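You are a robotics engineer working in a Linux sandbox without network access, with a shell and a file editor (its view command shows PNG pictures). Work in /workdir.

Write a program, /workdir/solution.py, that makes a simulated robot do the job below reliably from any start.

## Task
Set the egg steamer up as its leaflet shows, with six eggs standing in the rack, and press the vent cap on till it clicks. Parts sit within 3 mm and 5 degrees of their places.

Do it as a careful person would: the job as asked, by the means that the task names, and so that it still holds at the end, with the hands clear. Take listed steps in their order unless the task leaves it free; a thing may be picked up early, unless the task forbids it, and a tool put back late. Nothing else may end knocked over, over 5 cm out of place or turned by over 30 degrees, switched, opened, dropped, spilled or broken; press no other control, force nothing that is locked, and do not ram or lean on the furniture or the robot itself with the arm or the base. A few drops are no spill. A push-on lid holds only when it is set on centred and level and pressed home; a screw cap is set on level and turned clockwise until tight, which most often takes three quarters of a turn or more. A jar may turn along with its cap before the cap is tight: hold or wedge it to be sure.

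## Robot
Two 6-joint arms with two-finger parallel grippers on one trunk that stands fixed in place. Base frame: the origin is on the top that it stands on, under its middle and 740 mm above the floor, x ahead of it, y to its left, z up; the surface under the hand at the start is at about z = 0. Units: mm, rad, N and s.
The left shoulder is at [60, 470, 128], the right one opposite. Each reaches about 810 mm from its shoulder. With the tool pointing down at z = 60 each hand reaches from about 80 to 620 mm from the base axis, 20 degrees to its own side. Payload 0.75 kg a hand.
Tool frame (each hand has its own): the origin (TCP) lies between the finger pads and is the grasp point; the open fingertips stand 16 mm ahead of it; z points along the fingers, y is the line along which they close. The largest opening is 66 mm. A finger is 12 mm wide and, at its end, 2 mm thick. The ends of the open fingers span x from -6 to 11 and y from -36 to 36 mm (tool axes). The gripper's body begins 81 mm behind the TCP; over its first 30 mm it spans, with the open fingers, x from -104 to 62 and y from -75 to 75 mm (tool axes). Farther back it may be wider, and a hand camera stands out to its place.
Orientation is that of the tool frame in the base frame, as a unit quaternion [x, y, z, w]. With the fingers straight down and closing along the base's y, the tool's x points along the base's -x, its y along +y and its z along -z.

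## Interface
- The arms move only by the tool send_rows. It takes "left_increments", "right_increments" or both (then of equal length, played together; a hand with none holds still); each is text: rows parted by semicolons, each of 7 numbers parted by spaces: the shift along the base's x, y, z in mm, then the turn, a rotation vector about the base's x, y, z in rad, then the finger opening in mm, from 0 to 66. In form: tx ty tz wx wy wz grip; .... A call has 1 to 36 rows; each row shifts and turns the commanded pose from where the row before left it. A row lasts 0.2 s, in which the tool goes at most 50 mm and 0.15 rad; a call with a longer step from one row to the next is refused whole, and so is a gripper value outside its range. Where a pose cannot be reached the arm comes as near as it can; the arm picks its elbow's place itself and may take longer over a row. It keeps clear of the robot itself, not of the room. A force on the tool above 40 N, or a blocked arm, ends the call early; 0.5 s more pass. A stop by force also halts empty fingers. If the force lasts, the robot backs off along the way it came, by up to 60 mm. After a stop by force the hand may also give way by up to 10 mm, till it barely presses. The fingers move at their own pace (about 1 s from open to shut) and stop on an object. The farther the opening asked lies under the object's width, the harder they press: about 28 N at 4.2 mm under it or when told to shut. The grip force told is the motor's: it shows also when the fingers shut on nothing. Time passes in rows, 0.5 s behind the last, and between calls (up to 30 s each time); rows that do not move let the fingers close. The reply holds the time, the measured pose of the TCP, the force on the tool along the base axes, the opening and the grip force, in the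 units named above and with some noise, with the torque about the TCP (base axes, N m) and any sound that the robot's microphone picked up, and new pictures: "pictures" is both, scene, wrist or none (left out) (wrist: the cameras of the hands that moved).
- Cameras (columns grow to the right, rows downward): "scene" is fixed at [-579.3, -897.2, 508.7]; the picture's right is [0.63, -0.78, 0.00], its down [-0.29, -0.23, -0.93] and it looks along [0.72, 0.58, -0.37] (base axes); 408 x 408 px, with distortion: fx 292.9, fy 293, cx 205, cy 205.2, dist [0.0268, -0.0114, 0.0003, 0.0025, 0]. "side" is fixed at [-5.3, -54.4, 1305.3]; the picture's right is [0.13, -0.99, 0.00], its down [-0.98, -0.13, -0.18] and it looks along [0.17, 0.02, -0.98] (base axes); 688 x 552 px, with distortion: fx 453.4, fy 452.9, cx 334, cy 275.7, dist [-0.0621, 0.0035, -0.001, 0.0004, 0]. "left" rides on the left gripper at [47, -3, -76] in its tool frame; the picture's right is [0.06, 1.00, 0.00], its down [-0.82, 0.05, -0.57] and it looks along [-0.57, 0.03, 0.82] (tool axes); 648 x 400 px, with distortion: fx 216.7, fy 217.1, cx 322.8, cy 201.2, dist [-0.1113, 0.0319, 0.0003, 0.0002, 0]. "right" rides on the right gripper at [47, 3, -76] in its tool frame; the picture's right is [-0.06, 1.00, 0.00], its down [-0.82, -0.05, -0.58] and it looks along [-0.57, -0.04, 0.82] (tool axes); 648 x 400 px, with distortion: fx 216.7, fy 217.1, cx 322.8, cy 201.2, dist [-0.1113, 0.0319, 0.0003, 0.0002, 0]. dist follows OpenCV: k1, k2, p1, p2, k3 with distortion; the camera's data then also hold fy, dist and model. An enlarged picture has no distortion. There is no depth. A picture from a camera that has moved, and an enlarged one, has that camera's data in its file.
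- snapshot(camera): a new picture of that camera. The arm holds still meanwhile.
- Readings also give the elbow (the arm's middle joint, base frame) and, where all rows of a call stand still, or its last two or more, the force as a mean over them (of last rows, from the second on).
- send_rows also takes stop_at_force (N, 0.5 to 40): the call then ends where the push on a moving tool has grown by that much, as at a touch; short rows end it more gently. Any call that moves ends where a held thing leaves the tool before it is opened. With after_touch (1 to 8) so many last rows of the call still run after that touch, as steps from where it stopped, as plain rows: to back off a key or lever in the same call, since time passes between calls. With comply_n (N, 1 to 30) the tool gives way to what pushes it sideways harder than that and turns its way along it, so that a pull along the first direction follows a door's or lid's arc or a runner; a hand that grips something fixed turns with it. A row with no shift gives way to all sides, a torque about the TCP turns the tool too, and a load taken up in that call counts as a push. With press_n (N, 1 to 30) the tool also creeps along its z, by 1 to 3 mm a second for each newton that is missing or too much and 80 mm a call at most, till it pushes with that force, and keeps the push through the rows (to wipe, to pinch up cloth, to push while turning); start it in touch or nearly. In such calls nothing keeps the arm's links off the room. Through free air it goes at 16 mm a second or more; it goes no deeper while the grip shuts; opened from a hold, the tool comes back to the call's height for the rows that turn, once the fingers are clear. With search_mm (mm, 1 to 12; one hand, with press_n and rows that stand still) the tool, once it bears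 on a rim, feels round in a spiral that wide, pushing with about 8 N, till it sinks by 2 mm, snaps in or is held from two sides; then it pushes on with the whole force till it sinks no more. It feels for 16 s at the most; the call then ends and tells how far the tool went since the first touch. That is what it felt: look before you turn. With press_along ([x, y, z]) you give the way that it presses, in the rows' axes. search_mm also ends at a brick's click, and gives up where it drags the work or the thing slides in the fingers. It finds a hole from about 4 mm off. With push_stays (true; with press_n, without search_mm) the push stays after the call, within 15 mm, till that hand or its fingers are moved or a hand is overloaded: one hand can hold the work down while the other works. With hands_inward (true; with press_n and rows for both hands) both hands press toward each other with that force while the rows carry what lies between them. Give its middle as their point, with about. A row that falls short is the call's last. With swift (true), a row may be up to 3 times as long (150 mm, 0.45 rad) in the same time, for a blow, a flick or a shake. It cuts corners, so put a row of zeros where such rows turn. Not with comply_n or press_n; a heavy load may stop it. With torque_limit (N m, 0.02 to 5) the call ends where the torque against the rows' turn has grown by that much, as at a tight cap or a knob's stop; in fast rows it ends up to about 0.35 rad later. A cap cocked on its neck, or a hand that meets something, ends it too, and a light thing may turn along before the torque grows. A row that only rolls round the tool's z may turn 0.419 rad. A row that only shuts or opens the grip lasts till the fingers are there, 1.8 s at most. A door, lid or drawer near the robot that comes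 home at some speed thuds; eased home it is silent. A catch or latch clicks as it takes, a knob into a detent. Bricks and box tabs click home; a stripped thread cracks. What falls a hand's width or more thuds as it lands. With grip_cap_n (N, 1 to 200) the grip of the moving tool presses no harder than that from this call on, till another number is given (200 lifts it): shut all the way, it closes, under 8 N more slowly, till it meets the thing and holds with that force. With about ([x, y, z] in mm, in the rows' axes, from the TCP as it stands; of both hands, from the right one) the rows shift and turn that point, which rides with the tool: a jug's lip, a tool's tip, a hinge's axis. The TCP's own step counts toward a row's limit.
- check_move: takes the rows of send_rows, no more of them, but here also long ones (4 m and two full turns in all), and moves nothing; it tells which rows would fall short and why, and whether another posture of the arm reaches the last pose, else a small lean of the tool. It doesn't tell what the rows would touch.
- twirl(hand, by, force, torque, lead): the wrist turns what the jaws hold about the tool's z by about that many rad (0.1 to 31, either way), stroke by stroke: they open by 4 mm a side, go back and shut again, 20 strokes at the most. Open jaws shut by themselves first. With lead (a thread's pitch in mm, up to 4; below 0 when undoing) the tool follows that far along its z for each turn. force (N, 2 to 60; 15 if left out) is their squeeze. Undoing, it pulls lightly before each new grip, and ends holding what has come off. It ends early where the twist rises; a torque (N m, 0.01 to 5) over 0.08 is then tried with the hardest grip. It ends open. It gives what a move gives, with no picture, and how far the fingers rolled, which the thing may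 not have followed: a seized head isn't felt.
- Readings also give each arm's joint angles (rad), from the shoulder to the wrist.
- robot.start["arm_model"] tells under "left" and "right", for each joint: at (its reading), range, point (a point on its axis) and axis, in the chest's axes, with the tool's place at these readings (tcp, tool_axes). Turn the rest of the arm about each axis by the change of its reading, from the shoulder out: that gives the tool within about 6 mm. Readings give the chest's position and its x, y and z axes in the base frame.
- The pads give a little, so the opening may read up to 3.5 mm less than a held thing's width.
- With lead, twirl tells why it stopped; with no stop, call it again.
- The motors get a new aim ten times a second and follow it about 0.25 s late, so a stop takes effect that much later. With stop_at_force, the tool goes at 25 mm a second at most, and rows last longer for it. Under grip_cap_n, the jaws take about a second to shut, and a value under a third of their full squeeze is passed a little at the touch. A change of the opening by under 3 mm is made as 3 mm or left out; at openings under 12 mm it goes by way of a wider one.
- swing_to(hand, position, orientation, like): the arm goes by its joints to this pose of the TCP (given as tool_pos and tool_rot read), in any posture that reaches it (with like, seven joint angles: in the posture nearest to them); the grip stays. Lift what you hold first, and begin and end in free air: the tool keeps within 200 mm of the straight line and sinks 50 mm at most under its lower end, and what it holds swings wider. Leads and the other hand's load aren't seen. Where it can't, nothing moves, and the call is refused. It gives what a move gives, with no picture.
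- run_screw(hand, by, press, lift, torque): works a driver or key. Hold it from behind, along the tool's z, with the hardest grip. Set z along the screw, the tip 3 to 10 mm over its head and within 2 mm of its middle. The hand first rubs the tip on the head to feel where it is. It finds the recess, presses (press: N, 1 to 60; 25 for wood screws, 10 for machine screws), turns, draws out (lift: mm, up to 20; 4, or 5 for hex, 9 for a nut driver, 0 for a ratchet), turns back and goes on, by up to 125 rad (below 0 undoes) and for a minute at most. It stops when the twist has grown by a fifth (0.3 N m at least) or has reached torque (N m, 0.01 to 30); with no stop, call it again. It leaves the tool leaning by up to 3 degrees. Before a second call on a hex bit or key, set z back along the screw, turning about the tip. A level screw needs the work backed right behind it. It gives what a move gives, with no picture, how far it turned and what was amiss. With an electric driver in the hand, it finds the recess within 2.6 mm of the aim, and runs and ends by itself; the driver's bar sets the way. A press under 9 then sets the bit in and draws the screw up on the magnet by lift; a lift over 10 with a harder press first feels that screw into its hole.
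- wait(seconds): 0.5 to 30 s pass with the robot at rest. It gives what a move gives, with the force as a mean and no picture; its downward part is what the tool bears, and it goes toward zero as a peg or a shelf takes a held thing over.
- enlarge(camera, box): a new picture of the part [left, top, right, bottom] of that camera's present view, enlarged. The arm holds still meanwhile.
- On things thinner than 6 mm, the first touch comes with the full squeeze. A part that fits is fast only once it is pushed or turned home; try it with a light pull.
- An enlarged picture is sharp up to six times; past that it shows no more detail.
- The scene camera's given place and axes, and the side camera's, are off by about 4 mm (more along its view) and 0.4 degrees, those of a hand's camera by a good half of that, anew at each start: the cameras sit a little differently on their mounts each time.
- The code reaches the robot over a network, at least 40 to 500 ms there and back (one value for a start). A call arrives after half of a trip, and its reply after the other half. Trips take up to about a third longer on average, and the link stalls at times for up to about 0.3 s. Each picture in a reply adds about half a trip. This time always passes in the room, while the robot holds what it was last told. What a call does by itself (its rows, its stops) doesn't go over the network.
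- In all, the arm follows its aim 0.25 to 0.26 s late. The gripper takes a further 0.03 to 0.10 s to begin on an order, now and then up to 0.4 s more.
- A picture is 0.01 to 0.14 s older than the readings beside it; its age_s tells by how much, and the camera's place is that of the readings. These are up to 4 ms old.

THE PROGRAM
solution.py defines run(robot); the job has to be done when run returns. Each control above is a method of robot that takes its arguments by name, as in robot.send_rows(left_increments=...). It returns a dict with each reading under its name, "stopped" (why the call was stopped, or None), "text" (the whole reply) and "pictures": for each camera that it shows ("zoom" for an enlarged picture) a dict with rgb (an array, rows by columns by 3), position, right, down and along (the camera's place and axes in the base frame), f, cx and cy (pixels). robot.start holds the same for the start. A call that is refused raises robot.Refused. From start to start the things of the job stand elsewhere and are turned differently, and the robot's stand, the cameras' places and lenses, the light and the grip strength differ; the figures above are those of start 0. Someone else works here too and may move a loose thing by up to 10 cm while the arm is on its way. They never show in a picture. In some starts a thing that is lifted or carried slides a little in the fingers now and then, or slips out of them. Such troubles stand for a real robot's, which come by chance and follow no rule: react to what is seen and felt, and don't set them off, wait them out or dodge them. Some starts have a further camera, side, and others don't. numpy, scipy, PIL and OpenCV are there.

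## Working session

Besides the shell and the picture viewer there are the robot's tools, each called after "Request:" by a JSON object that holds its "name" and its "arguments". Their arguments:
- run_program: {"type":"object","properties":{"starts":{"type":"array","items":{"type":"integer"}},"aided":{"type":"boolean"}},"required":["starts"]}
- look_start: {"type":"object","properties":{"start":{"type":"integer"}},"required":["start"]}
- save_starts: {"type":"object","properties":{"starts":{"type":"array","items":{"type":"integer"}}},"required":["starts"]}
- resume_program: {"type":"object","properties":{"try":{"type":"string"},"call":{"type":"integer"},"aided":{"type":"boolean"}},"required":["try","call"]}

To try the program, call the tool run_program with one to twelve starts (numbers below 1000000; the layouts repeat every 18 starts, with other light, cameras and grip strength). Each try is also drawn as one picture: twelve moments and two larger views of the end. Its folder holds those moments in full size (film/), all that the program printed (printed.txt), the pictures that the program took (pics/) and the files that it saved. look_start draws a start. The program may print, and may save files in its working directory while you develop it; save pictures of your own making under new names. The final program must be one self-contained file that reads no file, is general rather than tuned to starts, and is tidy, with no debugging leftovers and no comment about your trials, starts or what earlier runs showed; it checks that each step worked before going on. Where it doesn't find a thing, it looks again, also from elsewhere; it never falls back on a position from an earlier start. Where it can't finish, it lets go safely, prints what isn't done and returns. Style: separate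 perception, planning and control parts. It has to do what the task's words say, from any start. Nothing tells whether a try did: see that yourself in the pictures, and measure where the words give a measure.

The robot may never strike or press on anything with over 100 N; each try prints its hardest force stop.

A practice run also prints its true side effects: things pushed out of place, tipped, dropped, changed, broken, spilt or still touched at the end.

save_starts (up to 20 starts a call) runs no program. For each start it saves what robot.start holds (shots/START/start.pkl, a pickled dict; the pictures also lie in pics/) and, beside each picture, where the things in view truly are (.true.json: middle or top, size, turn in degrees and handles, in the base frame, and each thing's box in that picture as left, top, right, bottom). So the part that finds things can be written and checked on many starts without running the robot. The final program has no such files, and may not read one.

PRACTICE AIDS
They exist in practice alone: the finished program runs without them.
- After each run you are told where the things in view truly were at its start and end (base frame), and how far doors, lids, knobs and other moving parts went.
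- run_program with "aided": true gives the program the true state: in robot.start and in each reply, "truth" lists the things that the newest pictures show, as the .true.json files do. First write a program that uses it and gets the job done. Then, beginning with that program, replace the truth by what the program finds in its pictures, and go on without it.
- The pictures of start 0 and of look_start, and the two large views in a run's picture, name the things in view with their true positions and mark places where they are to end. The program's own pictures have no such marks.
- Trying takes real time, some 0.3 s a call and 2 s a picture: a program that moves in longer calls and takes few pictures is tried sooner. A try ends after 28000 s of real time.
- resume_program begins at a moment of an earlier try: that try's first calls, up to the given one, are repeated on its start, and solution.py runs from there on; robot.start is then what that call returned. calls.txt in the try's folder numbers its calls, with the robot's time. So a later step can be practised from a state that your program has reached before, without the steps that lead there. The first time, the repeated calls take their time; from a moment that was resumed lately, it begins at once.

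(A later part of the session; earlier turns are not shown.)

```bash
cd /workdir && cat src/60_job.py dev/hook.py; cat dev/lg
```

```text
# =============================================================================
# The job
# =============================================================================

class GiveUp(Exception):
    """The job cannot be finished."""


@dataclass(frozen=True)
class Step:
    """One part to be set on another, at a spot in that one's frame."""
    kind: Kind
    support: Kind
    spot: tuple
    tolerance: tuple = (1.9, 2.2)   # sideways and up: a part farther off is set again


STEPS = (
    Step(DISH, BASE, (0, 0, 21.3), (3.0, 4.5)),
    Step(RACK, BASE, (0, 0, 43.0), (0.9, 2.2)),     # the collar has to fit round it
    *(Step(EGG, RACK, (*hole, 15.6), (2.4, 2.8)) for hole in RACK_HOLES),
    Step(COLLAR, BASE, (0, 0, 43.0), (1.9, 1.8)),
    Step(TIER, COLLAR, (0, 0, 53.5)),
    *(Step(CUP, TIER, (*hole, 3.5), (2.2, 2.4)) for hole in TIER_HOLES),
    Step(LID, TIER, (0, 0, 11.0)),
    Step(CAP, LID, (0, 0, 54.5), (2.2, 2.5)),
)


class Arms:
    """Lets one hand at a time, `hand`, work over the table while the other is parked."""

    def __init__(self, robot, world, planner):
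        self.world, self.planner = world, planner
        self.hands = {name: Hand(robot, world, name) for name in world.arms}
        self.out = list(self.hands.values())
        self.hand = self.out[0]

    def travel(self, goal):
        self.hand.follow(self.planner.route(self.hand.name, goal), 30 if self.world.held() else 44)

    def view(self, point, height, yaw=0.0, tilt=0.0):
        self.travel(self.planner.viewpoint(self.hand.name, point, height, yaw, tilt))

    def withdraw(self):
        """Rise from among the parts with empty fingers, and let them open on the next move."""
        tool = self.hand.arm.tool()
        self.hand.straight(self.planner.raised(self.hand.name, tool, 45), 12)
        self.hand.opening = 66.0

    def park(self, but=None):
        for hand in [hand for hand in self.out if hand.name != but]:
            self.hand = hand
            self.travel(self.planner.parking(hand.name))
            self.out.remove(hand)

    def use(self, name):
        self.park(but=name)
        self.hand = self.hands[name]
        self.out = [self.hand]
        return self.hand


class Search:
    """Looks round for parts, from the likeliest place to everywhere."""

    SCORES = (0.55, 0.45)       # what counts as found, in the first round and in the last

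    def __init__(self, world, eyes, planner, arms):
        self.world, self.eyes, self.planner, self.arms = world, eyes, planner, arms
        self.lead = None        # where something was last seen
        self.calibrated = set()

    def _view(self, hand, point, height, yaw=0.0, tilt=0.0):
        self.arms.use(hand)
        self.arms.view(point, height, yaw, tilt)
        picture = self.eyes.snapshot(hand)
        self.eyes.take_bearings(picture)
        return picture

    def _pictures(self, height):
        """One set of pictures after the other, which in the end cover the table."""
        lead, self.lead = self.lead, None
        if lead is not None:
            yield [self._view(self.arms.hand.name, lead * (1, 1, 0), 300 + height)]
        self.arms.park()
        yield self.eyes.overview()
        for hand, point in self.planner.scan_points(np.zeros(3) if lead is None else lead):
            yield [self._view(hand, point, 370)]

    def calibrate(self, hand):
        """Learn an arm's errors, once, by looking at the large parts from several postures."""
        if hand in self.calibrated:
            return
        side = np.sign(self.world.arms[hand].linkage.shoulder[1])
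        large = [thing.pose()[:3, 3] for thing in self.world.things if not thing.kind.round]
        middle = np.mean(large, 0) * (1, 1, 0) + (0, 130 * side, 0)
        for height, yaw, tilt in ((340, 0.0, 0.35), (300, 1.1 * side, 0.1), (290, -0.9 * side, 0.2)):
            self._view(hand, middle, height, yaw, tilt)
        self.calibrated.add(hand)

    def survey(self):
        """Look until every part has been seen or the whole table has been looked at."""
        for pictures in self._pictures(0):
            self.eyes.discover(pictures, self.SCORES[0])
            if all(len(self.world.all_of(kind)) == kind.count for kind in PARTS):
                return

    def loose(self, kind, height=0.0):
        """The loose parts of a kind; missing ones are looked for on the table and at `height`."""
        wanted = kind.count if self.lead is not None else len(self.world.seated(kind)) + 1
        for score in self.SCORES:
            pictures = self._pictures(height)
            while len(self.world.all_of(kind)) < wanted and (batch := next(pictures, None)) is not None:
                self.eyes.discover(batch, score, {0.0, height})
        if not self.world.loose(kind):
            raise GiveUp("no %s was found" % kind.name)
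        return self.world.loose(kind)

    def steamer(self):
        """Find the steamer again after it has been moved."""
        base = self.world.all_of(BASE)[0]
        self.world.loosen(base, spread(8, 0, 0, 0.05))
        for score in self.SCORES:
            self.lead = base.pose()[:3, 3]
            if any(self.eyes.rediscover_steamer(pictures, score) for pictures in self._pictures(100)):
                return
        raise GiveUp("the steamer was not found again")

    def lose(self, thing):
        self.lead = thing.pose()[:3, 3]
        self.world.forget(thing)


class Job:
    """Works through the leaflet's steps, checking each and trying again where it failed."""

    MOST_TRIES = 9

    def __init__(self, robot):
        self.world = World(robot.start)
        self.eyes = Eyes(robot, self.world)
        self.planner = Planner(self.world, self.eyes.clutter)
        self.arms = Arms(robot, self.world, self.planner)
        self.search = Search(self.world, self.eyes, self.planner, self.arms)
        self.tries, self.placings = Counter(), Counter()
        self.surveyed = self.steamer_lost = self.clicked = False

    # ---- the state of the work

    def seat_of(self, step):
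        spot = np.array(step.spot, float)
        if step.kind is COLLAR:     # midway in the groove between the base's wall and the rack
            spot[:2] = self.world.all_of(RACK)[0].local[:2, 3] / 2
        return Seat(self.world.all_of(step.support)[0], pose(origin=spot))

    def open_steps(self):
        return [step for step in STEPS if not any(
            distance(thing.local, pose(origin=step.spot)) < 15 for thing in self.world.seated(step.kind))]

    def sits_well(self, thing, step):
        """Whether a part is in its place; more is allowed the oftener it has been set."""
        allowance = 0.3 * max(0, self.placings[step] - 1)
        return (self.seat_of(step).misfit(thing) - allowance < step.tolerance).all()

    # ---- looking

    def sight_steamer(self, picture, support):
        """Measure the base and a part on it, as far as they show."""
        base = self.world.all_of(BASE)[0]
        found, missed = False, False
        for thing, doubt in {support: spread(1, 0.5, 0.005, 0.01), base: spread(4, 0, 0, 0.03)}.items():
            share = self.eyes.share_in_view(picture, thing)
            if share > 0.15:
                fit = self.eyes.update(picture, thing, doubt)
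                found, missed = found or bool(fit), missed or (share > 0.45 and not fit)
        if missed and not found:
            self.steamer_lost = True
            raise Mishap("the steamer is not where it was")

    def sight_load(self, thing, support=None):
        """Check that a part is still held, and measure it together with what it is to go on."""
        hand, grip = self.arms.hand, GRIPS[thing.kind]
        if not grip.fits(hand.arm.opening):
            raise Mishap("the %s is no longer held" % thing.kind.name)
        picture = self.eyes.look(hand.name, [thing, support or thing])
        self.world.loosen(thing, grip.doubt(thing.local, 0.4, 0.2 * grip.play))
        self.eyes.update(picture, thing, grip.doubt(thing.local, 4, 0.15))
        if support:
            self.sight_steamer(picture, support)

    def inspect(self, step):
        """Look at the parts of the kind just set. Those that sit badly count as loose again."""
        seat = self.seat_of(step)
        middle = seat.support.pose()[:3, 3] + (step.spot[2] + step.kind.top) * UP
        unseen = self.world.seated(step.kind)
        for yaw in (0.0, 1.2):
            self.arms.view(middle, middle[2] + 165, yaw)
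            picture = self.eyes.look(self.arms.hand.name, unseen + self.world.all_of(BASE))
            self.sight_steamer(picture, seat.support)
            unseen = [thing for thing in unseen
                      if not self.eyes.update(picture, thing, spread(6, 5, 0.08, 0.06))]
            if not unseen:
                break
        for thing in self.world.seated(step.kind):
            if thing in unseen:
                self.search.lose(thing)
            elif not any(self.sits_well(thing, other) for other in STEPS if other.kind is step.kind):
                self.world.restart(thing, thing.pose(), spread(1.5, 1, 0.01, 0.015))
        if step in self.open_steps():
            raise Mishap("the %s is not in its place" % step.kind.name)

    # ---- picking and placing

    def sight_loose(self, thing, first):
        """Look closely at a part that is about to be picked."""
        expected = thing.pose()
        picture = self.eyes.look(self.arms.hand.name, [thing])
        if first and thing.kind is EGG:
            self.eyes.check_stance(picture, thing)
        if not self.eyes.confirm(picture, thing, first):
            self.search.lose(thing)
            raise Mishap("the %s is not where it was seen" % thing.kind.name)
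        if expected[:3, 2] @ thing.pose()[:3, 2] < 0.98:
            raise Mishap("the %s does not stand as was thought" % thing.kind.name)

    def pick(self, thing, plan):
        hand, grip = self.arms.hand, GRIPS[thing.kind]
        afar = thing.pose() @ plan.grasp @ pose(origin=-90 * UP)
        self.arms.travel(self.planner.raised(hand.name, afar, 0))
        self.sight_loose(thing, first=True)
        hand.set_fingers(grip.approach)
        tool = thing.pose() @ plan.grasp
        height = thing.points()[:, 2].max() + 6 - apply(tool, FINGERTIP)[2]
        hand.straight(self.planner.raised(hand.name, tool, height), 20)
        self.sight_loose(thing, first=False)
        self.planner.bad_grasps.append(tool)
        hand.settle(thing.pose() @ plan.grasp, 1.2, 1.5, tries=3)
        hand.set_fingers(0, grip.force)
        if not grip.fits(hand.arm.opening):
            hand.set_fingers(grip.approach)
            raise Mishap("the fingers did not close on the %s as they should" % thing.kind.name)
        self.planner.bad_grasps.pop()
        local = inverse(hand.arm.tool()) @ thing.pose()
        self.world.restart(thing, local, grip.doubt(local, 1.5, grip.play), holder=hand.arm)
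        hand.straight(shifted(hand.arm.tool(), 35 * UP), 10)
        self.sight_load(thing)

    def lower(self, thing, seats):
        """Bring the held part down to one of the seats, and return that seat."""
        hand = self.arms.hand
        chosen = self.planner.setting_down(hand.name, thing, seats)
        if not chosen:
            raise Mishap("the %s cannot be set down as it is held" % thing.kind.name)
        seat, drop = chosen

        def goal(height):
            return shifted(seat.pose() @ inverse(thing.local), (drop + height) * UP)

        self.arms.travel(self.planner.raised(hand.name, goal(68), 0))
        self.sight_load(thing, seat.support)
        for _ in range(4):
            hand.straight(goal(16))
            self.sight_load(thing, seat.support)
            hand.settle(goal(0), 0.5, 1.3, tries=4, pace=8, point=thing.local[:3, 3])
            self.sight_load(thing, seat.support)
            if drop < 0 and seat.misfit(thing)[1] > 1.6:    # it rests on an edge
                hand.circle(goal(0), 1.2)
                self.sight_load(thing, seat.support)
            if not seat.support or (seat.misfit(thing, max(0, drop)) < (1.0, 2.5)).all():
                break
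        return seat

    def release(self, thing, seat):
        self.arms.hand.set_fingers(GRIPS[thing.kind].release)
        doubt = spread(1.5, 1, min(0.03, 1 / thing.kind.half_size[1]), 0.015)
        self.world.restart(thing, seat.local, doubt, support=seat.support)
        self.world.loosen(self.world.all_of(BASE)[0], spread(0.2, 0, 0, 0.001))
        self.arms.withdraw()

    def press_cap(self):
        """Press the cap down, harder each time, until it clicks."""
        hand = self.arms.hand
        for force in (12, 20, 30):
            if not hand.clicks:
                hand.press(force)
        self.clicked = bool(hand.clicks)

    def put_aside(self, thing):
        """Free the hand after a mishap: put the part on the table, if it is still held."""
        hand = self.arms.hand
        if GRIPS[thing.kind].fits(hand.arm.opening):
            self.release(thing, self.lower(thing, self.planner.free_spots(thing, {hand.name})))
        else:
            self.search.lose(thing)
            hand.set_fingers(GRIPS[thing.kind].release)
            self.arms.withdraw()

    # ---- the steps

    def advance(self, step):
        """Bring a part to its place, or to where the other hand can take it there."""
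        seat = self.seat_of(step)
        things = self.search.loose(step.kind, seat.pose()[2, 3] + step.kind.bottom)
        nearest = min(things, key=lambda thing: distance(thing.pose(), seat.pose()))
        if distance(nearest.pose(), seat.pose()) < 2 * step.kind.radius + 10:
            things = [nearest]      # it is in the way of any other
        thing, plan = self.planner.next_move(things, seat, self.arms.hand.name)
        if not plan:
            self.search.lose(things[0])
            raise Mishap("no way was found to take the " + step.kind.name)
        self.search.calibrate(plan.hand)
        hand = self.arms.use(plan.hand)
        self.pick(thing, plan)
        hand.clicks = 0
        seat = self.lower(thing, [plan.seat])
        if seat.support and step.kind is CAP:
            self.press_cap()
        self.release(thing, seat)
        if seat.support:
            self.placings[step] += 1
            self.inspect(step)

    def attempt(self, step):
        """Do whatever is needed next on the way to a step."""
        if not self.surveyed:
            self.search.survey()
            self.search.loose(BASE)
            self.surveyed = True
        if self.world.held():
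            self.put_aside(self.world.held())
        if self.steamer_lost:
            self.search.steamer()
            self.steamer_lost = False
        self.advance(step)

    def work(self):
        for hand in self.world.arms:
            self.world.sight_fingers(self.eyes.lenses[hand])
        while self.open_steps():
            step = self.open_steps()[0]
            self.tries[step] += 1
            if self.tries[step] > self.MOST_TRIES:
                raise GiveUp("the %s could not be set in its place" % step.kind.name)
            try:
                self.attempt(step)
            except Mishap as mishap:
                print("Trying again, as %s." % mishap)
                if not self.world.held():
                    with contextlib.suppress(Mishap):
                        self.arms.withdraw()
        if not self.clicked:
            raise GiveUp("the vent cap was not heard to click")

    def leave(self):
        """Put down whatever is held and take the hands away."""
        for _ in range(3):
            with contextlib.suppress(Mishap):
                if self.world.held():
                    self.put_aside(self.world.held())
                self.arms.park()
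                return


def run(robot):
    job = Job(robot)
    try:
        job.work()
        print("The steamer is set up and its vent cap has clicked.")
    except GiveUp as reason:
        missing = [step.kind.name for step in job.open_steps()] or ["the click of the vent cap"]
        print("Stopped, as %s. Not done: %s." % (reason, ", ".join(missing)))
    job.leave()


# ---------------- DEV HOOK (not part of the final program) ----------------
import pickle, time, sys, traceback, builtins
np.set_printoptions(suppress=True, linewidth=200, precision=1)
_KIND={'steamer base':BASE,'water dish':DISH,'egg rack':RACK,'clear collar':COLLAR,'upper tier':TIER,'steamer lid':LID,'white egg':EGG,'omelette cup':CUP,'vent cap':CAP}
_DEV=open('dev.txt','w')
_G=dict(t=0,calls=0,pic=0,truth=[],job=None)
_OPT=globals().get('_OPT',{})
def print(*a,**k):
    builtins.print('%4d|%4.0f'%(_G['calls'],_G['t']),*a,file=_DEV,flush=True)
    if not str(a[0]).startswith(' '): builtins.print(*[str(x)[:230] for x in a])
_LOG=[];_MOV=[];_PICS={};_TRUTH=[]
class _Robot:
    def __init__(s,r):
        s.r=r;s.Refused=r.Refused;s.start=dict(r.start)
        if _OPT.get('noside'): s.start['pictures']={k:v for k,v in r.start['pictures'].items() if k!='side'}
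    def __getattr__(s,n):
        def f(**k):
            r=getattr(s.r,n)(**k);_G['calls']+=1;_G['t']=r.get('t',_G['t']);_G['reply']=r
            if r.get('pictures'):
                _G['truth']=r.get('truth',[]);_TRUTH.append((_G['calls'],_G['t'],_G['truth']))
                for d in r['pictures'].values(): d['call']=_G['calls'];d['truth']=_G['truth']
            extra=[x for x in r if x not in('stopped','text','t','pictures','truth') and not x.startswith(('left','right','chest'))]
            if n=='send_rows' and (r.get('stopped') or extra or 'press_n' in k): print('   REPLY',extra,' / '.join(x for x in r['text'].split('\n') if not any(w in x for w in('elbow','joint a','chest','_rot','torque'))) [:700])
            return r
        return f
_pinit=Picture.__init__
def _pi(p,c,d):
    _pinit(p,c,d);p.n=d.get('call',0);p.truth=d.get('truth',[]);p.data={k:v for k,v in d.items() if k not in('rgb','truth')}
Picture.__init__=_pi
def _true(p,kind,T):
    c=[o for o in p.truth if _KIND.get(o['name']) is kind]
    if not c: return ''
    o=min(c,key=lambda o:np.hypot(*(np.array(o['centre'][:2])-T[:2,3])))
    mid=apply(T,(0,-2*(kind is BASE),(kind.top+kind.bottom)/2))
    return ' | err %s lean %.0f true tilt %s yawerr %.1f'%(mid-o['centre'],np.degrees(lean(T)),o.get('tilt'),0 if kind.round else np.degrees(wrapped(heading(T)-np.radians(o['yaw']),np.pi)))
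_try=World.try_out
def _tryout(W,p,kind,frame,doubt,thing=None):
    sl=W._slopes(p,frame[:3,3],thing);S=sl@W.covariance@sl.T+doubt;f=_try(W,p,kind,frame,doubt,thing)
    if p.n not in _PICS: _PICS[p.n]=dict(p.data,rgb=cv2.imencode('.jpg',p.rgb,[1,97])[1],truth=p.truth)
    a=W.arms.get(p.camera)
    _LOG.append(dict(n=p.n,cam=p.camera,camT=W.camera_pose(p),tool=a and a.tool(),q=a and a.q,opening=a and a.opening,kind=kind.name,T0=frame,S=S,held=bool(thing and thing.holder),known=bool(thing),
        T=nudged(frame,f.twist) if f else None,score=f and f.score,weakest=f and f.weakest,seen=f and f.seen,bodies=[(k.name,T) for k,T in W.bodies_near(frame,kind.radius+70,thing)]))
    if thing: print('      #%d %s %s%s%s'%(p.n,p.camera,kind.name,' held' if thing.holder else '',' wide' if np.any(doubt) else ''),'none' if f is None else 'sc %.2f wk %.2f seen %.2f %s %s'%(f.score,f.weakest,f.seen,f.twist[:3],np.degrees(f.twist[3:])))
    return f
World.try_out=_tryout
_acc=World.accept
def _accept(W,p,t,f):
    _acc(W,p,t,f);s=_true(p,t.kind,t.pose())
    if s: print('         ->',t.kind.name,s)
World.accept=_accept
_sg=Eyes.sightings
def _sightings(E,ps,kind,*a):
    r=_sg(E,ps,kind,*a)
    for sc,p,T,_ in r:
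        if sc>.3: print('    sighting #%d %s %.2f %s lean %.0f%s'%(p.n,kind.name,sc,T[:3,3].round(),np.degrees(lean(T)),_true(p,kind,T)))
    return r
Eyes.sightings=_sightings
_follow=Hand.follow
def _drv(h,tools,pace):
    T0=h.arm.tool();_follow(h,tools,pace)
    _MOV.append(dict(h=h.name,q=h.arm.q.copy(),n=len(tools),pace=pace,err=twist_between(tools[-1],h.arm.tool()),way=twist_between(T0,tools[-1]),F=_G['reply'][h.name+'_contact_force'],t=_G['t'],call=_G['calls']))
Hand.follow=_drv
_settle=Hand.settle
def _set(h,goal,across,up,tries,pace=15.,point=(0,0,0)):
    c=_G['calls'];_settle(h,goal,across,up,tries,pace,point);e=twist_between(goal,h.arm.tool())
    print('      settle %.1f/%.1f calls %d'%(across,up,_G['calls']-c),apply(h.arm.tool(),point)-apply(goal,point),np.degrees(e[3:]),'F',_G['reply'].get(h.name+'_contact_force'))
Hand.settle=_set
_mf=Seat.misfit
def _misfit(s,t,height=0.):
    r=_mf(s,t,height)
    if t.holder: print('      misfit',t.kind.name,r,(inverse(s.pose())@t.pose())[:3,3])
    return r
Seat.misfit=_misfit
if _OPT.get('skip'): STEPS=tuple(x for x in STEPS if x.kind.name not in _OPT['skip'])
_sf=Hand.set_fingers
def _setf(h,*a,**k):
    _sf(h,*a,**k);print('      fingers',a,h.arm.opening,_G['reply'][h.name+'_grasp_force'])
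Hand.set_fingers=_setf
_nm=Planner.next_move
def _next(P,things,seat,w):
    t,p=_nm(P,things,seat,w)
    if p: print(' PLAN',t.kind.name,t.pose()[:3,3].round(),p.hand,'cost %.1f tilt %.2f'%(p.cost,np.pi-lean(t.pose()@p.grasp)),'' if p.seat.support else 'RELAY %s'%p.seat.local[:3,3])
    return t,p
Planner.next_move=_next
_ins=Job.inspect
def _inspect(J,step):
    try: _ins(J,step)
    finally:
        S=J.seat_of(step).pose()
        for t in J.world.all_of(step.kind):
            L=inverse(S)@t.pose()
            if distance(L,pose())<25: print(' SEATED' if t.support else ' OFF',t.kind.name,L[:3,3],J.seat_of(step).misfit(t),'lean %.1f yaw %.1f'%(np.degrees(lean(L)),0 if t.kind.round else np.degrees(wrapped(heading(L),np.pi))))
Job.inspect=_inspect
_run=run
def run(robot):
    t0=time.process_time()
    try: _run(_Robot(robot))
    except Exception: builtins.print(traceback.format_exc()[-900:]);print('  '+traceback.format_exc())
    pickle.dump((_LOG,_PICS,_TRUTH),open('fits.pkl','wb'));pickle.dump(_MOV,open('moves.pkl','wb'));print('cpu %.0f t %.0f calls %d'%(time.process_time()-t0,_G['t'],_G['calls']))
#!/bin/bash
# lg run from to [regex]: compact log between call numbers
f=$(ls -d /workdir/runs/$1 | head -1)/dev.txt
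awk -F'|' -v a=$2 -v b=$3 '$1>=a && $1<=b' $f | grep -v "REPLY \['\(taken\|[0-9.]* times\)" | grep -E "${4:-.}" | sed -E 's/ +/ /g; s/\[ /[/g; s/ \]/]/g; s/true tilt/tt/; s/yawerr/ye/; s/omelette //; s/steamer //; s/water //; s/clear //; s/upper //; s/egg rack/rack/; s/\| *[0-9]+ / /; s/-0\.( |\])/0\1/g; s/\.( |\])/\1/g' | cut -c1-${W:-170}
```

```bash
cd /workdir && ls runs | tail -5; dev/lg 023_start10 170 520 'PLAN|Trying|SEATED|OFF|REPLY|misfit|fingers|settle' | head -120
```

```text
020_start5
021_start1
022_start10
023_start10
023_start3
 170 OFF tier [-0.4 -1.5 -1.2] [1.6 3.7] lean 1.4 yaw 0.0
 170 Trying again, as the tier is not in its place.
 171 PLAN tier [244 6 96] right cost 2.1 tilt 0.02 
 174 fingers (36,) 35.3 0.1
 177 settle 1.2/1.5 calls 1 [-0.2 0.3 -0.1] [0.2 0 0.1] F [5.8, 14.1, 2.2]
 178 fingers (0, 200) 5.2 29.0
 186 settle 0.5/1.3 calls 2 [-0.1 -0.2 -0.1] [0 -0.1 -0.1] F [1.0, 0.8, 6.2]
 187 misfit tier [0.4 0.5] [0.1 0.2 0.8]
 188 fingers (24,) 24.1 0.0
 191 OFF tier [-0.3 -1.5 -1.2] [1.7 3.9] lean 1.4 yaw 0.1
 191 Trying again, as the tier is not in its place.
 192 PLAN tier [244 7 96] right cost 2.1 tilt 0.02 
 195 fingers (36,) 35.7 0.1
 198 settle 1.2/1.5 calls 1 [0.3 0.3 -0.8] [-0.4 0.2 0.1] F [6.5, 13.9, 2.1]
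 199 fingers (0, 200) 5.2 29.3
 208 settle 0.5/1.3 calls 3 [0.2 0.2 0.8] [0.1 0 0] F [3.0, 7.6, 5.3]
 209 misfit tier [0.5 1.4] [-0.1 -0.4 1.9]
 210 fingers (24,) 24.1 0.1
 213 OFF tier [-0.4 -1.2 -1.5] [1.4 4.1] lean 1.4 yaw 0.1
 213 Trying again, as the tier is not in its place.
 214 PLAN tier [244 7 95] right cost 2.1 tilt 0.02 
 217 fingers (36,) 35.7 0.0
 222 settle 1.2/1.5 calls 3 [-0.1 0.5 -4.8] [-0.3 0.1 -0.1] F [0.9, 5.0, 2.9]
 223 fingers (0, 200) 5.2 28.8
 230 settle 0.5/1.3 calls 1 [0 -0.2 -0.2] [0.1 0.1 -0.3] F [6.9, 16.2, 0.8]
 231 misfit tier [0.4 0.5] [0 0.2 0.9]
 232 fingers (24,) 24.1 0.1
 235 OFF tier [-0.5 -1.3 -1.7] [1.5 4.5] lean 1.5 yaw 0.1
 235 Trying again, as the tier is not in its place.
 236 PLAN tier [244 7 96] right cost 2.1 tilt 0.02 
 239 fingers (36,) 36.0 0.0
 242 settle 1.2/1.5 calls 1 [0 0.3 -1.4] [-0.2 0.1 -0.2] F [5.3, 16.9, 1.2]
 243 fingers (0, 200) 5.2 28.8
 253 settle 0.5/1.3 calls 4 [0.3 -0.1 1.1] [0.2 0.1 -0.1] F [4.3, 11.7, 6.9]
 254 misfit tier [0.4 2] [-0.3 -0.1 2.2]
 255 fingers (24,) 24.1 0.0
 258 OFF tier [-0.5 -1.6 -1.3] [1.9 4.2] lean 1.5 yaw 0.3
 258 Trying again, as the tier is not in its place.
 259 PLAN tier [244 7 96] right cost 2.1 tilt 0.02 
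 262 fingers (36,) 35.7 0.1
 265 settle 1.2/1.5 calls 1 [-0.2 0.5 -0.1] [-0.2 0.4 0.1] F [5.3, 14.9, 2.2]
 266 fingers (0, 200) 5.2 29.0
 275 settle 0.5/1.3 calls 3 [0.3 -0.4 -0.6] [-0.1 0 0.2] F [2.8, 6.6, 11.6]
 276 misfit tier [0.7 1] [-0.5 0.4 0.4]
 277 fingers (24,) 24.1 0.1
 280 SEATED tier [-0.4 -1.6 -1.4] [1.9 4.2] lean 1.5 yaw 0.3
 280 PLAN cup [278 -341 0] right cost 2.4 tilt 0.00 
 283 fingers (20,) 19.9 0.0
 286 settle 1.2/1.5 calls 1 [-0.1 0 -0.1] [0 0.1 -0.1] F [0.5, 0.7, 3.3]
 287 fingers (0, 200) 2.8 29.1
 297 settle 0.5/1.3 calls 4 [0.4 -0.5 0.1] [0 -0.2 0.1] F [1.1, 1.1, 4.0]
 298 misfit cup [1.2 0.3] [1 -0.7 1]
 304 settle 0.5/1.3 calls 4 [-0.6 1 0.9] [0.1 0.2 -0.1] F [-1.1, 1.2, 2.9]
 305 misfit cup [1 1.1] [-0.8 -0.6 1.8]
 306 fingers (14,) 14.3 0.1
 309 OFF cup [2.9 -0.6 4.6] [3 7.1] lean 5.1 yaw 0.0
 309 Trying again, as the cup is not in its place.
 310 PLAN cup [291 4 104] right cost 3.3 tilt 0.08 
 313 fingers (20,) 20.3 0.0
 316 settle 1.2/1.5 calls 1 [-0.7 0.2 -0.3] [-0.3 0.2 0.2] F [8.6, 15.6, 2.2]
 317 fingers (0, 200) 0.0 21.1
 318 fingers (20,) 19.9 0.1
 318 Trying again, as the fingers did not close on the cup as they should.
 319 PLAN cup [292 3 105] right cost 3.2 tilt 0.08 
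 322 fingers (20,) 19.9 0.0
 326 settle 1.2/1.5 calls 2 [-0.2 0 -0.1] [0.1 0.1 0.1] F [0.6, 1.5, 2.9]
 327 fingers (0, 200) 0.0 22.7
 328 fingers (20,) 19.9 0.1
 328 Trying again, as the fingers did not close on the cup as they should.
 329 PLAN cup [292 4 101] right cost 3.6 tilt 0.09 
 332 fingers (20,) 19.9 0.1
 335 settle 1.2/1.5 calls 1 [-0.6 -0.1 0.8] [0.2 0.2 0.2] F [8.8, 15.9, 2.1]
 336 fingers (0, 200) 0.0 22.8
 337 fingers (20,) 19.9 0.1
 337 Trying again, as the fingers did not close on the cup as they should.
 338 PLAN cup [295 3 104] right cost 3.5 tilt 0.09 
 341 fingers (20,) 19.9 0.1
 344 settle 1.2/1.5 calls 1 [0.5 0 0.1] [-0.2 -0.2 -0.4] F [3.8, 6.9, 3.1]
 345 fingers (0, 200) 2.8 28.4
 352 settle 0.5/1.3 calls 1 [-0.1 0.1 1] [-0.1 -0.1 0] F [0.5, 0.4, 3.6]
 353 misfit cup [1 1.8] [0.2 1 2.4]
 359 settle 0.5/1.3 calls 4 [-0.3 0.2 0.2] [0 0 -0.1] F [-0.2, -0.1, 3.1]
 360 misfit cup [4.2 3.1] [-0.4 4.2 1.8]
 363 settle 0.5/1.3 calls 1 [-0.2 0 0.4] [0.1 -0.1 -0.2] F [1.5, -0.1, 3.7]
 364 misfit cup [1.6 1.1] [-0.7 1.4 1.5]
 370 settle 0.5/1.3 calls 4 [1 -0.2 0.2] [-0.2 -0.2 -0.1] F [0.4, 0.6, 3.1]
 371 misfit cup [1.3 0.5] [-1.3 0.1 1]
 372 fingers (14,) 13.6 0.0
 375 OFF cup [-4.2 -2.7 -2.7] [4.9 6.2] lean 7.0 yaw 0.0
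 375 Trying again, as the cup is not in its place.
 376 PLAN cup [298 6 97] right cost 4.5 tilt 0.11 
 379 fingers (20,) 19.9 0.1
 382 settle 1.2/1.5 calls 1 [-0.3 -0.3 -0.2] [-0.2 0.2 0.1] F [5.8, 12.2, 0.6]
 383 fingers (0, 200) 3.8 29.3
 393 settle 0.5/1.3 calls 4 [1 -0.6 0.3] [-0.1 -0.2 -0.3] F [1.5, 0.5, 3.9]
 394 misfit cup [1.5 0.9] [0.8 -1.2 1.5]
 399 settle 0.5/1.3 calls 3 [-0.3 0.1 0.4] [0.2 -0.3 0] F [-0.2, 0.5, 2.3]
 400 misfit cup [0.7 0.4] [-0.5 -0.5 1.3]
 401 fingers (14,) 14.3 0.2
 404 SEATED cup [-0.6 -0.3 0.4] [0.7 0.8] lean 0.8 yaw 0.0
 404 PLAN cup [279 -485 0] right cost 2.4 tilt 0.00 
 407 fingers (20,) 20.3 0.1
 410 settle 1.2/1.5 calls 1 [0.2 0.4 -0.3] [-0.1 0.1 0] F [0.6, -0.2, 4.0]
 411 fingers (0, 200) 2.4 29.2
 421 settle 0.5/1.3 calls 4 [1.1 0.4 0] [-0.1 -0.1 -0.1] F [0.3, 0.0, 3.2]
 422 misfit cup [0.3 0.3] [0 -0.3 1.2]
 423 fingers (14,) 14.0 0.0
 426 OFF cup [-7 2.9 -7] [7.6 17.4] lean 19.0 yaw 0.0
 426 Trying again, as the cup is not in its place.
 427 PLAN cup [202 7 93] right cost 7.2 tilt 0.18 
 430 fingers (20,) 19.9 0.0
 433 settle 1.2/1.5 calls 1 [0.2 0.4 0.5] [0.3 0.2 -0.1] F [4.4, 18.1, 2.0]
 434 fingers (0, 200) 2.8 29.2
 442 settle 0.5/1.3 calls 2 [-0.2 0.4 0.1] [0.3 -0.1 -0.1] F [0.7, 1.0, 3.6]
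 443 misfit cup [0.2 0.2] [-0.2 0.1 0.9]
 444 fingers (14,) 13.6 0.1
 447 OFF cup [4.7 0.1 3.4] [4.7 7.8] lean 9.3 yaw 0.0
 447 Trying again, as the cup is not in its place.
 448 PLAN cup [190 11 103] right cost 4.2 tilt 0.05 
 451 fingers (20,) 20.6 0.0
```

```bash
cd /workdir && W=260 dev/lg 023_start10 451 720 'PLAN|Trying|SEATED|OFF|REPLY|misfit|fingers|settle' | head -90; ls runs/023_start10 runs/023_start10/film
```

```text
 451 fingers (20,) 20.6 0.0
 456 settle 1.2/1.5 calls 3 [0.2 0 -2.3] [-0.1 0.1 -0.2] F [0.0, -1.4, 3.6]
 457 fingers (0, 200) 3.5 29.0
 467 settle 0.5/1.3 calls 4 [-1.1 -0.1 0.7] [0.2 0.2 0] F [0.8, 1.3, 2.5]
 468 misfit cup [1.6 1.3] [1.3 0.9 2.1]
 471 settle 0.5/1.3 calls 1 [-0.1 0.2 0.2] [0.2 -0.1 0.3] F [0.0, 1.1, 3.8]
 472 misfit cup [0.4 0.6] [0.3 0.3 1.5]
 473 fingers (14,) 14.3 0.0
 476 OFF cup [-6.2 -3.2 -5.4] [7 17.1] lean 20.9 yaw 0.0
 476 Trying again, as the cup is not in its place.
 477 PLAN cup [201 14 94] right cost 7.3 tilt 0.23 
 480 fingers (20,) 19.9 0.0
 483 settle 1.2/1.5 calls 1 [-0.5 -0.2 -0.1] [0.1 -0.1 -0.2] F [0.4, 0.6, 2.6]
 484 fingers (0, 200) 2.4 29.1
 492 settle 0.5/1.3 calls 2 [-0.1 0 0.2] [0.3 0 0.2] F [0.0, -1.5, 1.6]
 493 misfit cup [0.5 0.6] [0 0.5 1.5]
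 494 fingers (14,) 14.3 0.0
 497 OFF cup [-3.4 2.2 -7.4] [4 14.6] lean 13.5 yaw 0.0
 497 Trying again, as the cup is not in its place.
 498 PLAN cup [196 7 92] right cost 5.9 tilt 0.12 
 501 fingers (20,) 19.9 0.0
 505 settle 1.2/1.5 calls 2 [0.6 -0.1 0.8] [0 0 0] F [0.4, 1.5, 3.5]
 506 fingers (0, 200) 2.8 29.4
 515 settle 0.5/1.3 calls 3 [0.5 0.1 -1.1] [0 -0.2 0] F [0.3, -0.9, 1.4]
 516 misfit cup [0.4 1.2] [0.4 -0.1 -0.1]
 517 fingers (14,) 13.6 0.1
 520 SEATED cup [1.3 2.4 2] [2.8 3] lean 2.1 yaw 0.0
 520 PLAN lid [452 -70 -1] right cost 2.5 tilt 0.00 
 523 fingers (54,) 53.9 0.0
 526 settle 1.2/1.5 calls 1 [-0.1 0 0.8] [-0.2 0.1 -0.2] F [4.1, 3.5, 0.3]
 527 fingers (0, 200) 32.2 28.7
 534 settle 0.5/1.3 calls 1 [0.3 -0.3 0.2] [-0.2 0 0] F [7.1, 18.2, 2.1]
 535 misfit lid [0.5 0.5] [-0.3 0.3 1.3]
 536 fingers (48,) 47.9 0.1
 539 SEATED lid [0.1 -0.5 -0.6] [0.5 1.8] lean 0.7 yaw 0.0
 539 PLAN vent cap [203 -431 0] right cost 5.9 tilt 0.15 
 542 fingers (52,) 52.1 0.0
 545 settle 1.2/1.5 calls 1 [0.1 -0.2 0.3] [0 0.3 0.3] F [0.9, 0.1, 8.3]
 546 fingers (0, 200) 28.7 28.9
 554 settle 0.5/1.3 calls 2 [0.4 0 -0.6] [0 0 0] F [5.5, 16.1, 3.1]
 555 misfit vent cap [0.5 0.6] [-0.5 -0.1 5.4]
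 556 REPLY ['heard'] t: 1131.8 / left_tool_pos: [47.5, 786.8, 230.0] / left_contact_force: [0.1, 0.2, 0.4] / left_mean force: [-0.02, -0.07, 0.04] / left_width: 65.8 / left_grasp_force: 0.0 / right_tool_pos: [238.2, 7.5, 176.0] / right_contact_force: [1.5, 6.9
 557 REPLY [] t: 1135.3 / left_tool_pos: [47.5, 786.8, 230.0] / left_contact_force: [0.4, 0.7, 0.0] / left_mean force: [0.13, -0.04, 0.06] / left_width: 65.8 / left_grasp_force: 0.0 / right_tool_pos: [238.1, 7.2, 176.2] / right_contact_force: [0.3, 1.6, 24.9] 
 558 REPLY [] t: 1138.9 / left_tool_pos: [47.5, 786.8, 230.0] / left_contact_force: [-0.1, -0.6, 0.5] / left_mean force: [-0.03, -0.02, -0.06] / left_width: 65.8 / left_grasp_force: 0.1 / right_tool_pos: [238.1, 7.2, 176.3] / right_contact_force: [-1.2, -0.2, 
 559 fingers (44,) 42.7 0.2
 562 OFF vent cap [0.1 -0.7 -3.9] [0.7 4.2] lean 1.0 yaw 0.0
 562 Trying again, as the vent cap is not in its place.
 563 PLAN vent cap [243 9 156] right cost 5.8 tilt 0.14 
 566 fingers (52,) 51.8 0.0
 571 settle 1.2/1.5 calls 3 [-1.2 -0.4 -14.7] [4.4 -0.2 0.2] F [-1.2, -0.4, 16.7]
 572 fingers (0, 200) 32.5 28.8
 576 Trying again, as the is not where it was.
 576 Trying again, as the vent cap cannot be set down as it is held.
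 576 Trying again, as the vent cap cannot be set down as it is held.
 576 Trying again, as the vent cap cannot be set down as it is held.
 576 Trying again, as the vent cap cannot be set down as it is held.
 576 Trying again, as the vent cap cannot be set down as it is held.
 576 Trying again, as the vent cap cannot be set down as it is held.
 576 Trying again, as the vent cap cannot be set down as it is held.
runs/023_start10:
calls.txt
dev.txt
film
film.png
fits.pkl
moves.pkl
pics
printed.txt
solution.py

runs/023_start10/film:
00_0s.png
01_70s.png
02_99s.png
03_145s.png
04_213s.png
05_305s.png
06_382s.png
07_529s.png
08_728s.png
09_949s.png
10_1053s.png
11_1170s.png
```

```bash
cd /workdir && grep -h "heard" runs/023_start*/dev.txt | cut -c1-900; grep -h "REPLY" runs/023_start3/dev.txt | grep -v "taken\|times" | cut -c1-700 | head; sed -n '550,562p' runs/023_start10/calls.txt | cut -c1-250
```

```text
 556|1132    REPLY ['heard'] t: 1131.8 / left_tool_pos: [47.5, 786.8, 230.0] / left_contact_force: [0.1, 0.2, 0.4] / left_mean force: [-0.02, -0.07, 0.04] / left_width: 65.8 / left_grasp_force: 0.0 / right_tool_pos: [238.2, 7.5, 176.0] / right_contact_force: [1.5, 6.9, 15.4] / right_mean force: [2.67, 9.97, 11.59] / right_width: 28.7 / right_grasp_force: 29.2 / right joints allow a turn about the tool's z of: [4.887, -1.047] / heard: snap
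 763|1772    REPLY [] t: 1771.5 / left_tool_pos: [56.4, 786.9, 220.7] / left_contact_force: [1.0, -0.1, 0.3] / left_mean force: [-0.04, 0.16, -0.05] / left_width: 65.5 / left_grasp_force: 0.0 / right_tool_pos: [290.5, 5.4, 186.5] / right_contact_force: [2.9, 3.2, 15.1] / right_mean force: [3.32, 4.81, 11.24] / right_width: 28.9 / right_grasp_force: 32.9 / right joints allow a turn about the tool's z of: [0.524, -5.411]
 764|1775    REPLY [] t: 1775.3 / left_tool_pos: [56.4, 786.9, 220.7] / left_contact_force: [-0.4, -0.3, 0.4] / left_mean force: [0.02, 0.11, 0.0] / left_width: 65.5 / left_grasp_force: 0.1 / right_tool_pos: [291.1, 6.8, 185.7] / right_contact_force: [-0.4, -1.3, 22.9] / right_mean force: [0.78, -0.57, 21.73] / right_width: 28.9 / right_grasp_force: 33.2 / right joints allow a turn about the tool's z of: [0.524, -5.411]
 765|1779    REPLY [] t: 1779.1 / left_tool_pos: [56.3, 786.8, 220.7] / left_contact_force: [-0.3, -0.7, 0.0] / left_mean force: [-0.01, -0.01, -0.16] / left_width: 65.5 / left_grasp_force: 0.0 / right_tool_pos: [291.6, 9.4, 185.1] / right_contact_force: [1.8, -1.5, 35.7] / right_mean force: [0.29, -2.77, 33.04] / right_width: 28.9 / right_grasp_force: 32.9 / right joints allow a turn about the tool's z of: [0.524, -5.411]
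550 1119.8 s enlarge
551 1123.2 s send_rows
552 1123.3 s enlarge
553 1125.7 s send_rows
554 1127.7 s send_rows
555 1127.7 s enlarge
556 1131.8 s send_rows
557 1135.3 s send_rows
558 1138.9 s send_rows
559 1139.9 s send_rows
560 1142.3 s send_rows
561 1147.5 s send_rows
562 1147.5 s enlarge
```

View /workdir/runs/023_start10/film.png

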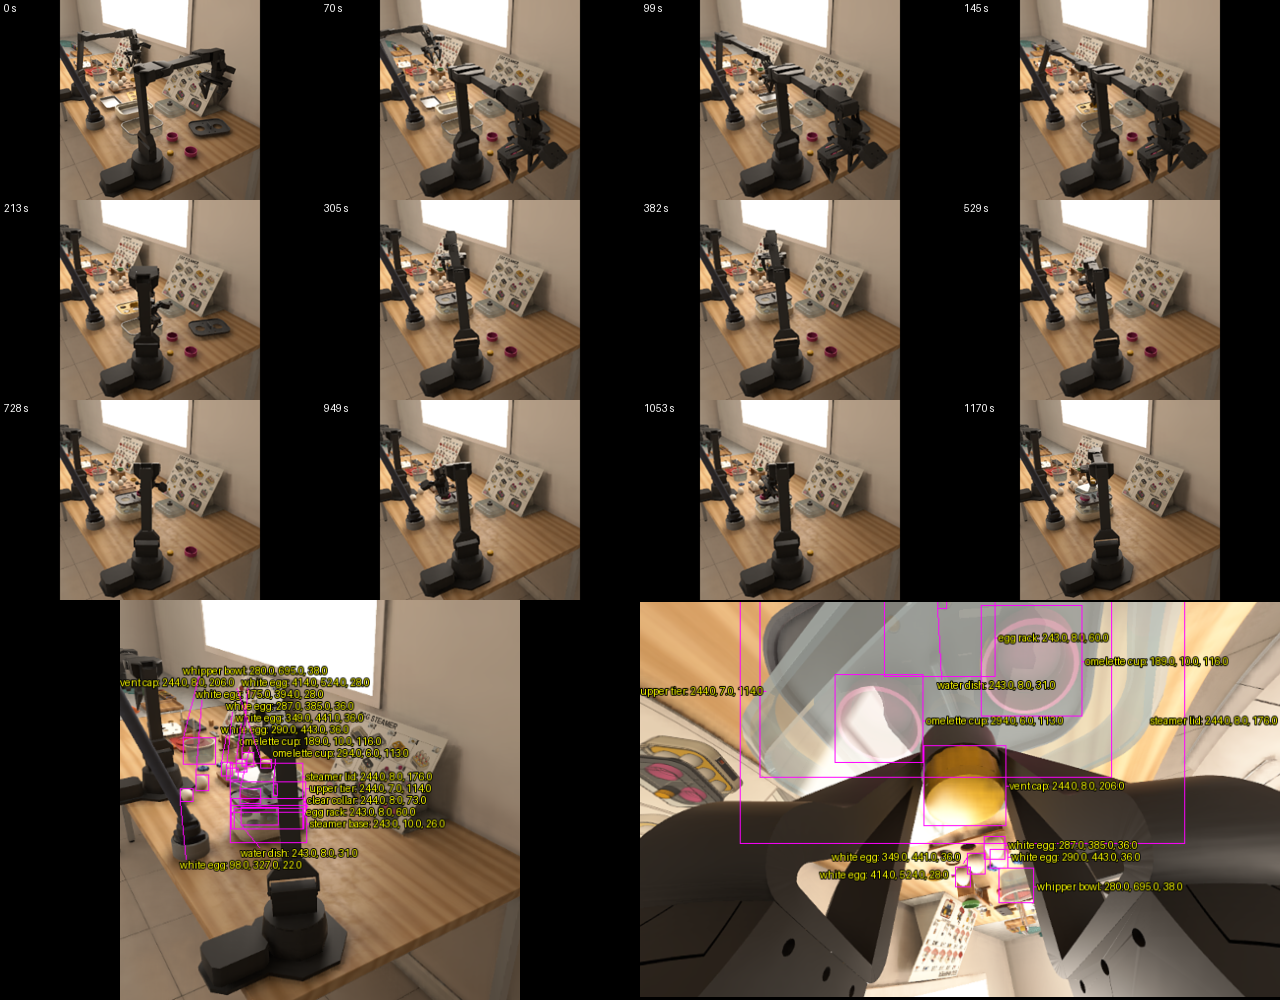

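```bash
cd /workdir && dev/lg 023_start10 404 447 | grep -v "base\|collar" | head -90
```

```text
 404 #404 right tier sc 0.75 wk 0.68 seen 0.65 [0.5 -0.4 -0.2] [-0.1 0 -0.1]
 404 #404 right tier wide sc 0.76 wk 0.70 seen 0.65 [0.6 -0.4 -0.2] [0 0.1 -0.2]
 404 -> tier | err [1.1 -0.6 -0.3] lean 1 tt 0 ye -0.3
 404 #404 right cup sc 0.88 wk 0.84 seen 0.93 [0.7 0.3 0.5] [0.5 -0.7 0]
 404 -> cup | err [0.5 -1.2 -0.2] lean 0 tt 0 ye 0.0
 404 SEATED cup [-0.6 -0.3 0.4] [0.7 0.8] lean 0.8 yaw 0.0
 404 PLAN cup [279 -485 0] right cost 2.4 tilt 0.00 
 406 #406 right cup sc 0.93 wk 0.89 seen 1.00 [-0.6 0.3 0.4] [0 0 0]
 406 -> cup | err [0.3 -1.3 0.3] lean 0 tt 0 ye 0.0
 407 fingers (20,) 20.3 0.1
 409 #409 right cup sc 0.95 wk 0.90 seen 0.74 [-0.6 0.1 -0.5] [0.1 0 0]
 409 -> cup | err [-0.1 -1.3 0.2] lean 0 tt 0 ye 0.0
 410 settle 1.2/1.5 calls 1 [0.2 0.4 -0.3] [-0.1 0.1 0] F [0.6, -0.2, 4.0]
 411 fingers (0, 200) 2.4 29.2
 413 #413 right cup held sc 0.19 wk 0.04 seen 0.49 [-0.8 1 -0.9] [0.3 -0.9 -0.8]
 413 #413 right cup held wide sc 0.67 wk 0.53 seen 0.49 [10 15.1 -12.4] [27.5 -14.7 4.5]
 413 -> cup | err [6.1 6.1 -12.8] lean 31 tt 4 ye 0.0
 415 #415 right cup held sc 0.60 wk 0.46 seen 0.49 [0 -0.9 0.6] [-0.8 -0.1 -0.2]
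 415 #415 right cup held wide sc 0.63 wk 0.51 seen 0.48 [-0.1 -3.3 2.6] [-2.4 -0.3 0]
 415 -> cup | err [-3.4 -2.3 -16.6] lean 2 tt 26 ye 0.0
 415 #415 right tier sc 0.66 wk 0.57 seen 0.43 [-0.2 -0.9 0.1] [-0.1 0 0]
 415 #415 right tier wide sc 0.66 wk 0.56 seen 0.43 [-0.2 -0.9 0.1] [-0.1 0 0]
 415 -> tier | err [1.1 -0.7 -0.3] lean 1 tt 0 ye -0.3
 417 #417 right cup held sc 0.54 wk 0.40 seen 0.48 [0 -0.4 0.4] [-0.3 -0.1 -0.1]
 417 #417 right cup held wide sc 0.56 wk 0.41 seen 0.49 [-2 0.5 1.8] [1.4 4 0.3]
 417 -> cup | err [-2.8 -2.5 -15.3] lean 1 tt 27 ye 0.0
 417 #417 right tier sc 0.67 wk 0.50 seen 0.39 [0.2 -0.2 0.5] [0.2 0 -0.1]
 417 #417 right tier wide sc 0.70 wk 0.56 seen 0.39 [0.3 -0.4 0.5] [0.2 -0.2 -0.3]
 417 -> tier | err [1.1 -0.7 -0.3] lean 1 tt 0 ye -0.3
 421 settle 0.5/1.3 calls 4 [1.1 0.4 0] [-0.1 -0.1 -0.1] F [0.3, 0.0, 3.2]
 422 #422 right cup held sc 0.60 wk 0.48 seen 0.48 [-0.2 -0.3 0.2] [-0.1 0.1 0]
 422 #422 right cup held wide sc 0.61 wk 0.49 seen 0.48 [-0.7 -0.6 0.7] [-0.3 1.2 0.1]
 422 -> cup | err [-2.8 -2.8 -15.7] lean 1 tt 27 ye 0.0
 422 #422 right tier sc 0.65 wk 0.45 seen 0.30 [0.3 -0.1 0] [0 -0.1 0]
 422 #422 right tier wide sc 0.70 wk 0.57 seen 0.29 [0.9 -0.1 0.1] [0 -0.1 0.1]
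 422 -> tier | err [1.9 -0.8 -0.2] lean 1 tt 0 ye -0.2
 422 misfit cup [0.3 0.3] [0 -0.3 1.2]
 423 fingers (14,) 14.0 0.0
 426 #426 right tier sc 0.74 wk 0.66 seen 0.50 [-0.6 -0.3 -0.4] [0 0.2 0]
 426 #426 right tier wide sc 0.74 wk 0.66 seen 0.50 [-0.7 -0.3 -0.4] [0.1 0.2 0]
 426 -> tier | err [1.8 -0.9 -0.3] lean 1 tt 0 ye -0.2
 426 #426 right cup sc 0.37 wk 0.28 seen 1.00 [-2.4 0.2 -0.2] [-0.1 -0.8 0]
 426 #426 right cup wide sc 0.56 wk 0.48 seen 1.00 [6.7 -3.5 -7] [-7.9 -17.4 0.3]
 426 -> cup | err [-2.3 1 -11.7] lean 19 tt 24 ye 0.0
 426 #426 right cup sc 0.88 wk 0.84 seen 0.94 [0.1 0.1 0] [0 -0.1 0]
 426 -> cup | err [1.2 -1.4 -0.2] lean 1 tt 0 ye 0.0
 426 OFF cup [-7 2.9 -7] [7.6 17.4] lean 19.0 yaw 0.0
 426 Trying again, as the cup is not in its place.
 427 PLAN cup [202 7 93] right cost 7.2 tilt 0.18 
 429 #429 right cup sc 0.61 wk 0.52 seen 1.00 [0.7 -2.8 0.7] [0.2 0.4 0]
 429 #429 right cup wide sc 0.62 wk 0.56 seen 1.00 [0.5 -2.6 0.7] [0.5 1 0]
 429 -> cup | err [-1.6 -1.3 -11.2] lean 19 tt 24 ye 0.0
 430 fingers (20,) 19.9 0.0
 432 #432 right cup sc 0.52 wk 0.48 seen 0.74 [-0.3 3.7 0.7] [0.3 -0.3 0.4]
 432 #432 right cup wide sc 0.61 wk 0.50 seen 0.74 [1 2.9 4.7] [0.3 -1.6 1.9]
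 432 -> cup | err [-1 1.4 -6.8] lean 20 tt 24 ye 0.0
 433 settle 1.2/1.5 calls 1 [0.2 0.4 0.5] [0.3 0.2 -0.1] F [4.4, 18.1, 2.0]
 434 fingers (0, 200) 2.8 29.2
 436 #436 right cup held sc 0.24 wk 0.06 seen 0.48 [-0.8 -2 1.9] [-1.4 1.8 0.2]
 436 #436 right cup held wide sc 0.59 wk 0.41 seen 0.49 [0.5 14.6 -14] [26.8 -2.3 1.5]
 436 -> cup | err [0.5 8.7 -19.2] lean 28 tt 23 ye 0.0
 438 #438 right cup held sc 0.54 wk 0.37 seen 0.48 [0 -0.4 -0.2] [-0.4 0.1 0]
 438 #438 right cup held wide sc 0.55 wk 0.40 seen 0.48 [0.7 -1.5 0.6] [-2.1 -1.6 0]
 438 -> cup | err [7.6 -2.1 -19.8] lean 2 tt 23 ye 0.0
 438 #438 right tier sc 0.84 wk 0.74 seen 0.28 [-0.3 0.2 0.2] [-0.1 -0.1 -0.1]
 438 #438 right tier wide sc 0.85 wk 0.74 seen 0.28 [-0.3 0.2 0.3] [-0.2 -0.1 -0.1]
 438 -> tier | err [1.6 -0.6 -0.3] lean 1 tt 0 ye -0.3
 440 #440 right cup held sc 0.49 wk 0.35 seen 0.48 [0 0.2 0] [0.3 0 0]
 440 #440 right cup held wide sc 0.48 wk 0.36 seen 0.48 [10.2 -1.7 3.6] [-6.6 -20.4 -1.4]
 440 -> cup | err [8.2 -2 -20.3] lean 1 tt 24 ye 0.0
 440 #440 right tier sc 0.84 wk 0.78 seen 0.27 [0 -0.1 -0.5] [-0.3 0 0]
 440 #440 right tier wide sc 0.85 wk 0.78 seen 0.27 [0 0 -0.5] [-0.3 -0.1 0]
 440 -> tier | err [1.6 -0.6 -0.4] lean 1 tt 0 ye -0.3
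 442 settle 0.5/1.3 calls 2 [-0.2 0.4 0.1] [0.3 -0.1 -0.1] F [0.7, 1.0, 3.6]
 443 #443 right cup held sc 0.55 wk 0.40 seen 0.48 [-0.1 -0.3 -0.3] [-0.2 0.3 0]
 443 #443 right cup held wide sc 0.56 wk 0.41 seen 0.48 [-0.8 -0.7 0.2] [-0.4 1.2 -0.2]
 443 -> cup | err [8.4 -2.7 -20.2] lean 1 tt 23 ye 0.0
 443 #443 right tier sc 0.80 wk 0.76 seen 0.23 [-0.1 0.1 0.1] [-0.1 -0.1 0]
 443 #443 right tier wide sc 0.80 wk 0.76 seen 0.23 [-0.1 0.1 0.1] [-0.1 -0.1 0]
 443 -> tier | err [1.5 -0.5 -0.4] lean 1 tt 0 ye -0.3
 443 misfit cup [0.2 0.2] [-0.2 0.1 0.9]
 444 fingers (14,) 13.6 0.1
 447 #447 right tier sc 0.72 wk 0.63 seen 0.49 [-0.1 0.4 0] [0.1 0.1 -0.1]
 447 #447 right tier wide sc 0.74 wk 0.65 seen 0.49 [-0.1 0.5 -0.2] [0.2 0.2 -0.1]
 447 -> tier | err [1.5 -0.5 -0.4] lean 1 tt 0 ye -0.3
 447 #447 right cup sc 0.58 wk 0.46 seen 1.00 [-1.5 0.3 0.8] [1.8 0.9 0]
 447 #447 right cup wide sc 0.81 wk 0.77 seen 1.00 [-4.7 0.3 3.4] [1.9 9.1 -0.1]
 447 -> cup | err [2 -1.8 0.1] lean 9 tt 16 ye 0.0
 447 #447 right cup sc 0.88 wk 0.84 seen 0.93 [-0.1 0.1 0] [0.1 -0.1 0]
 447 -> cup | err [0.9 -1 -0.2] lean 1 tt 0 ye 0.0
```

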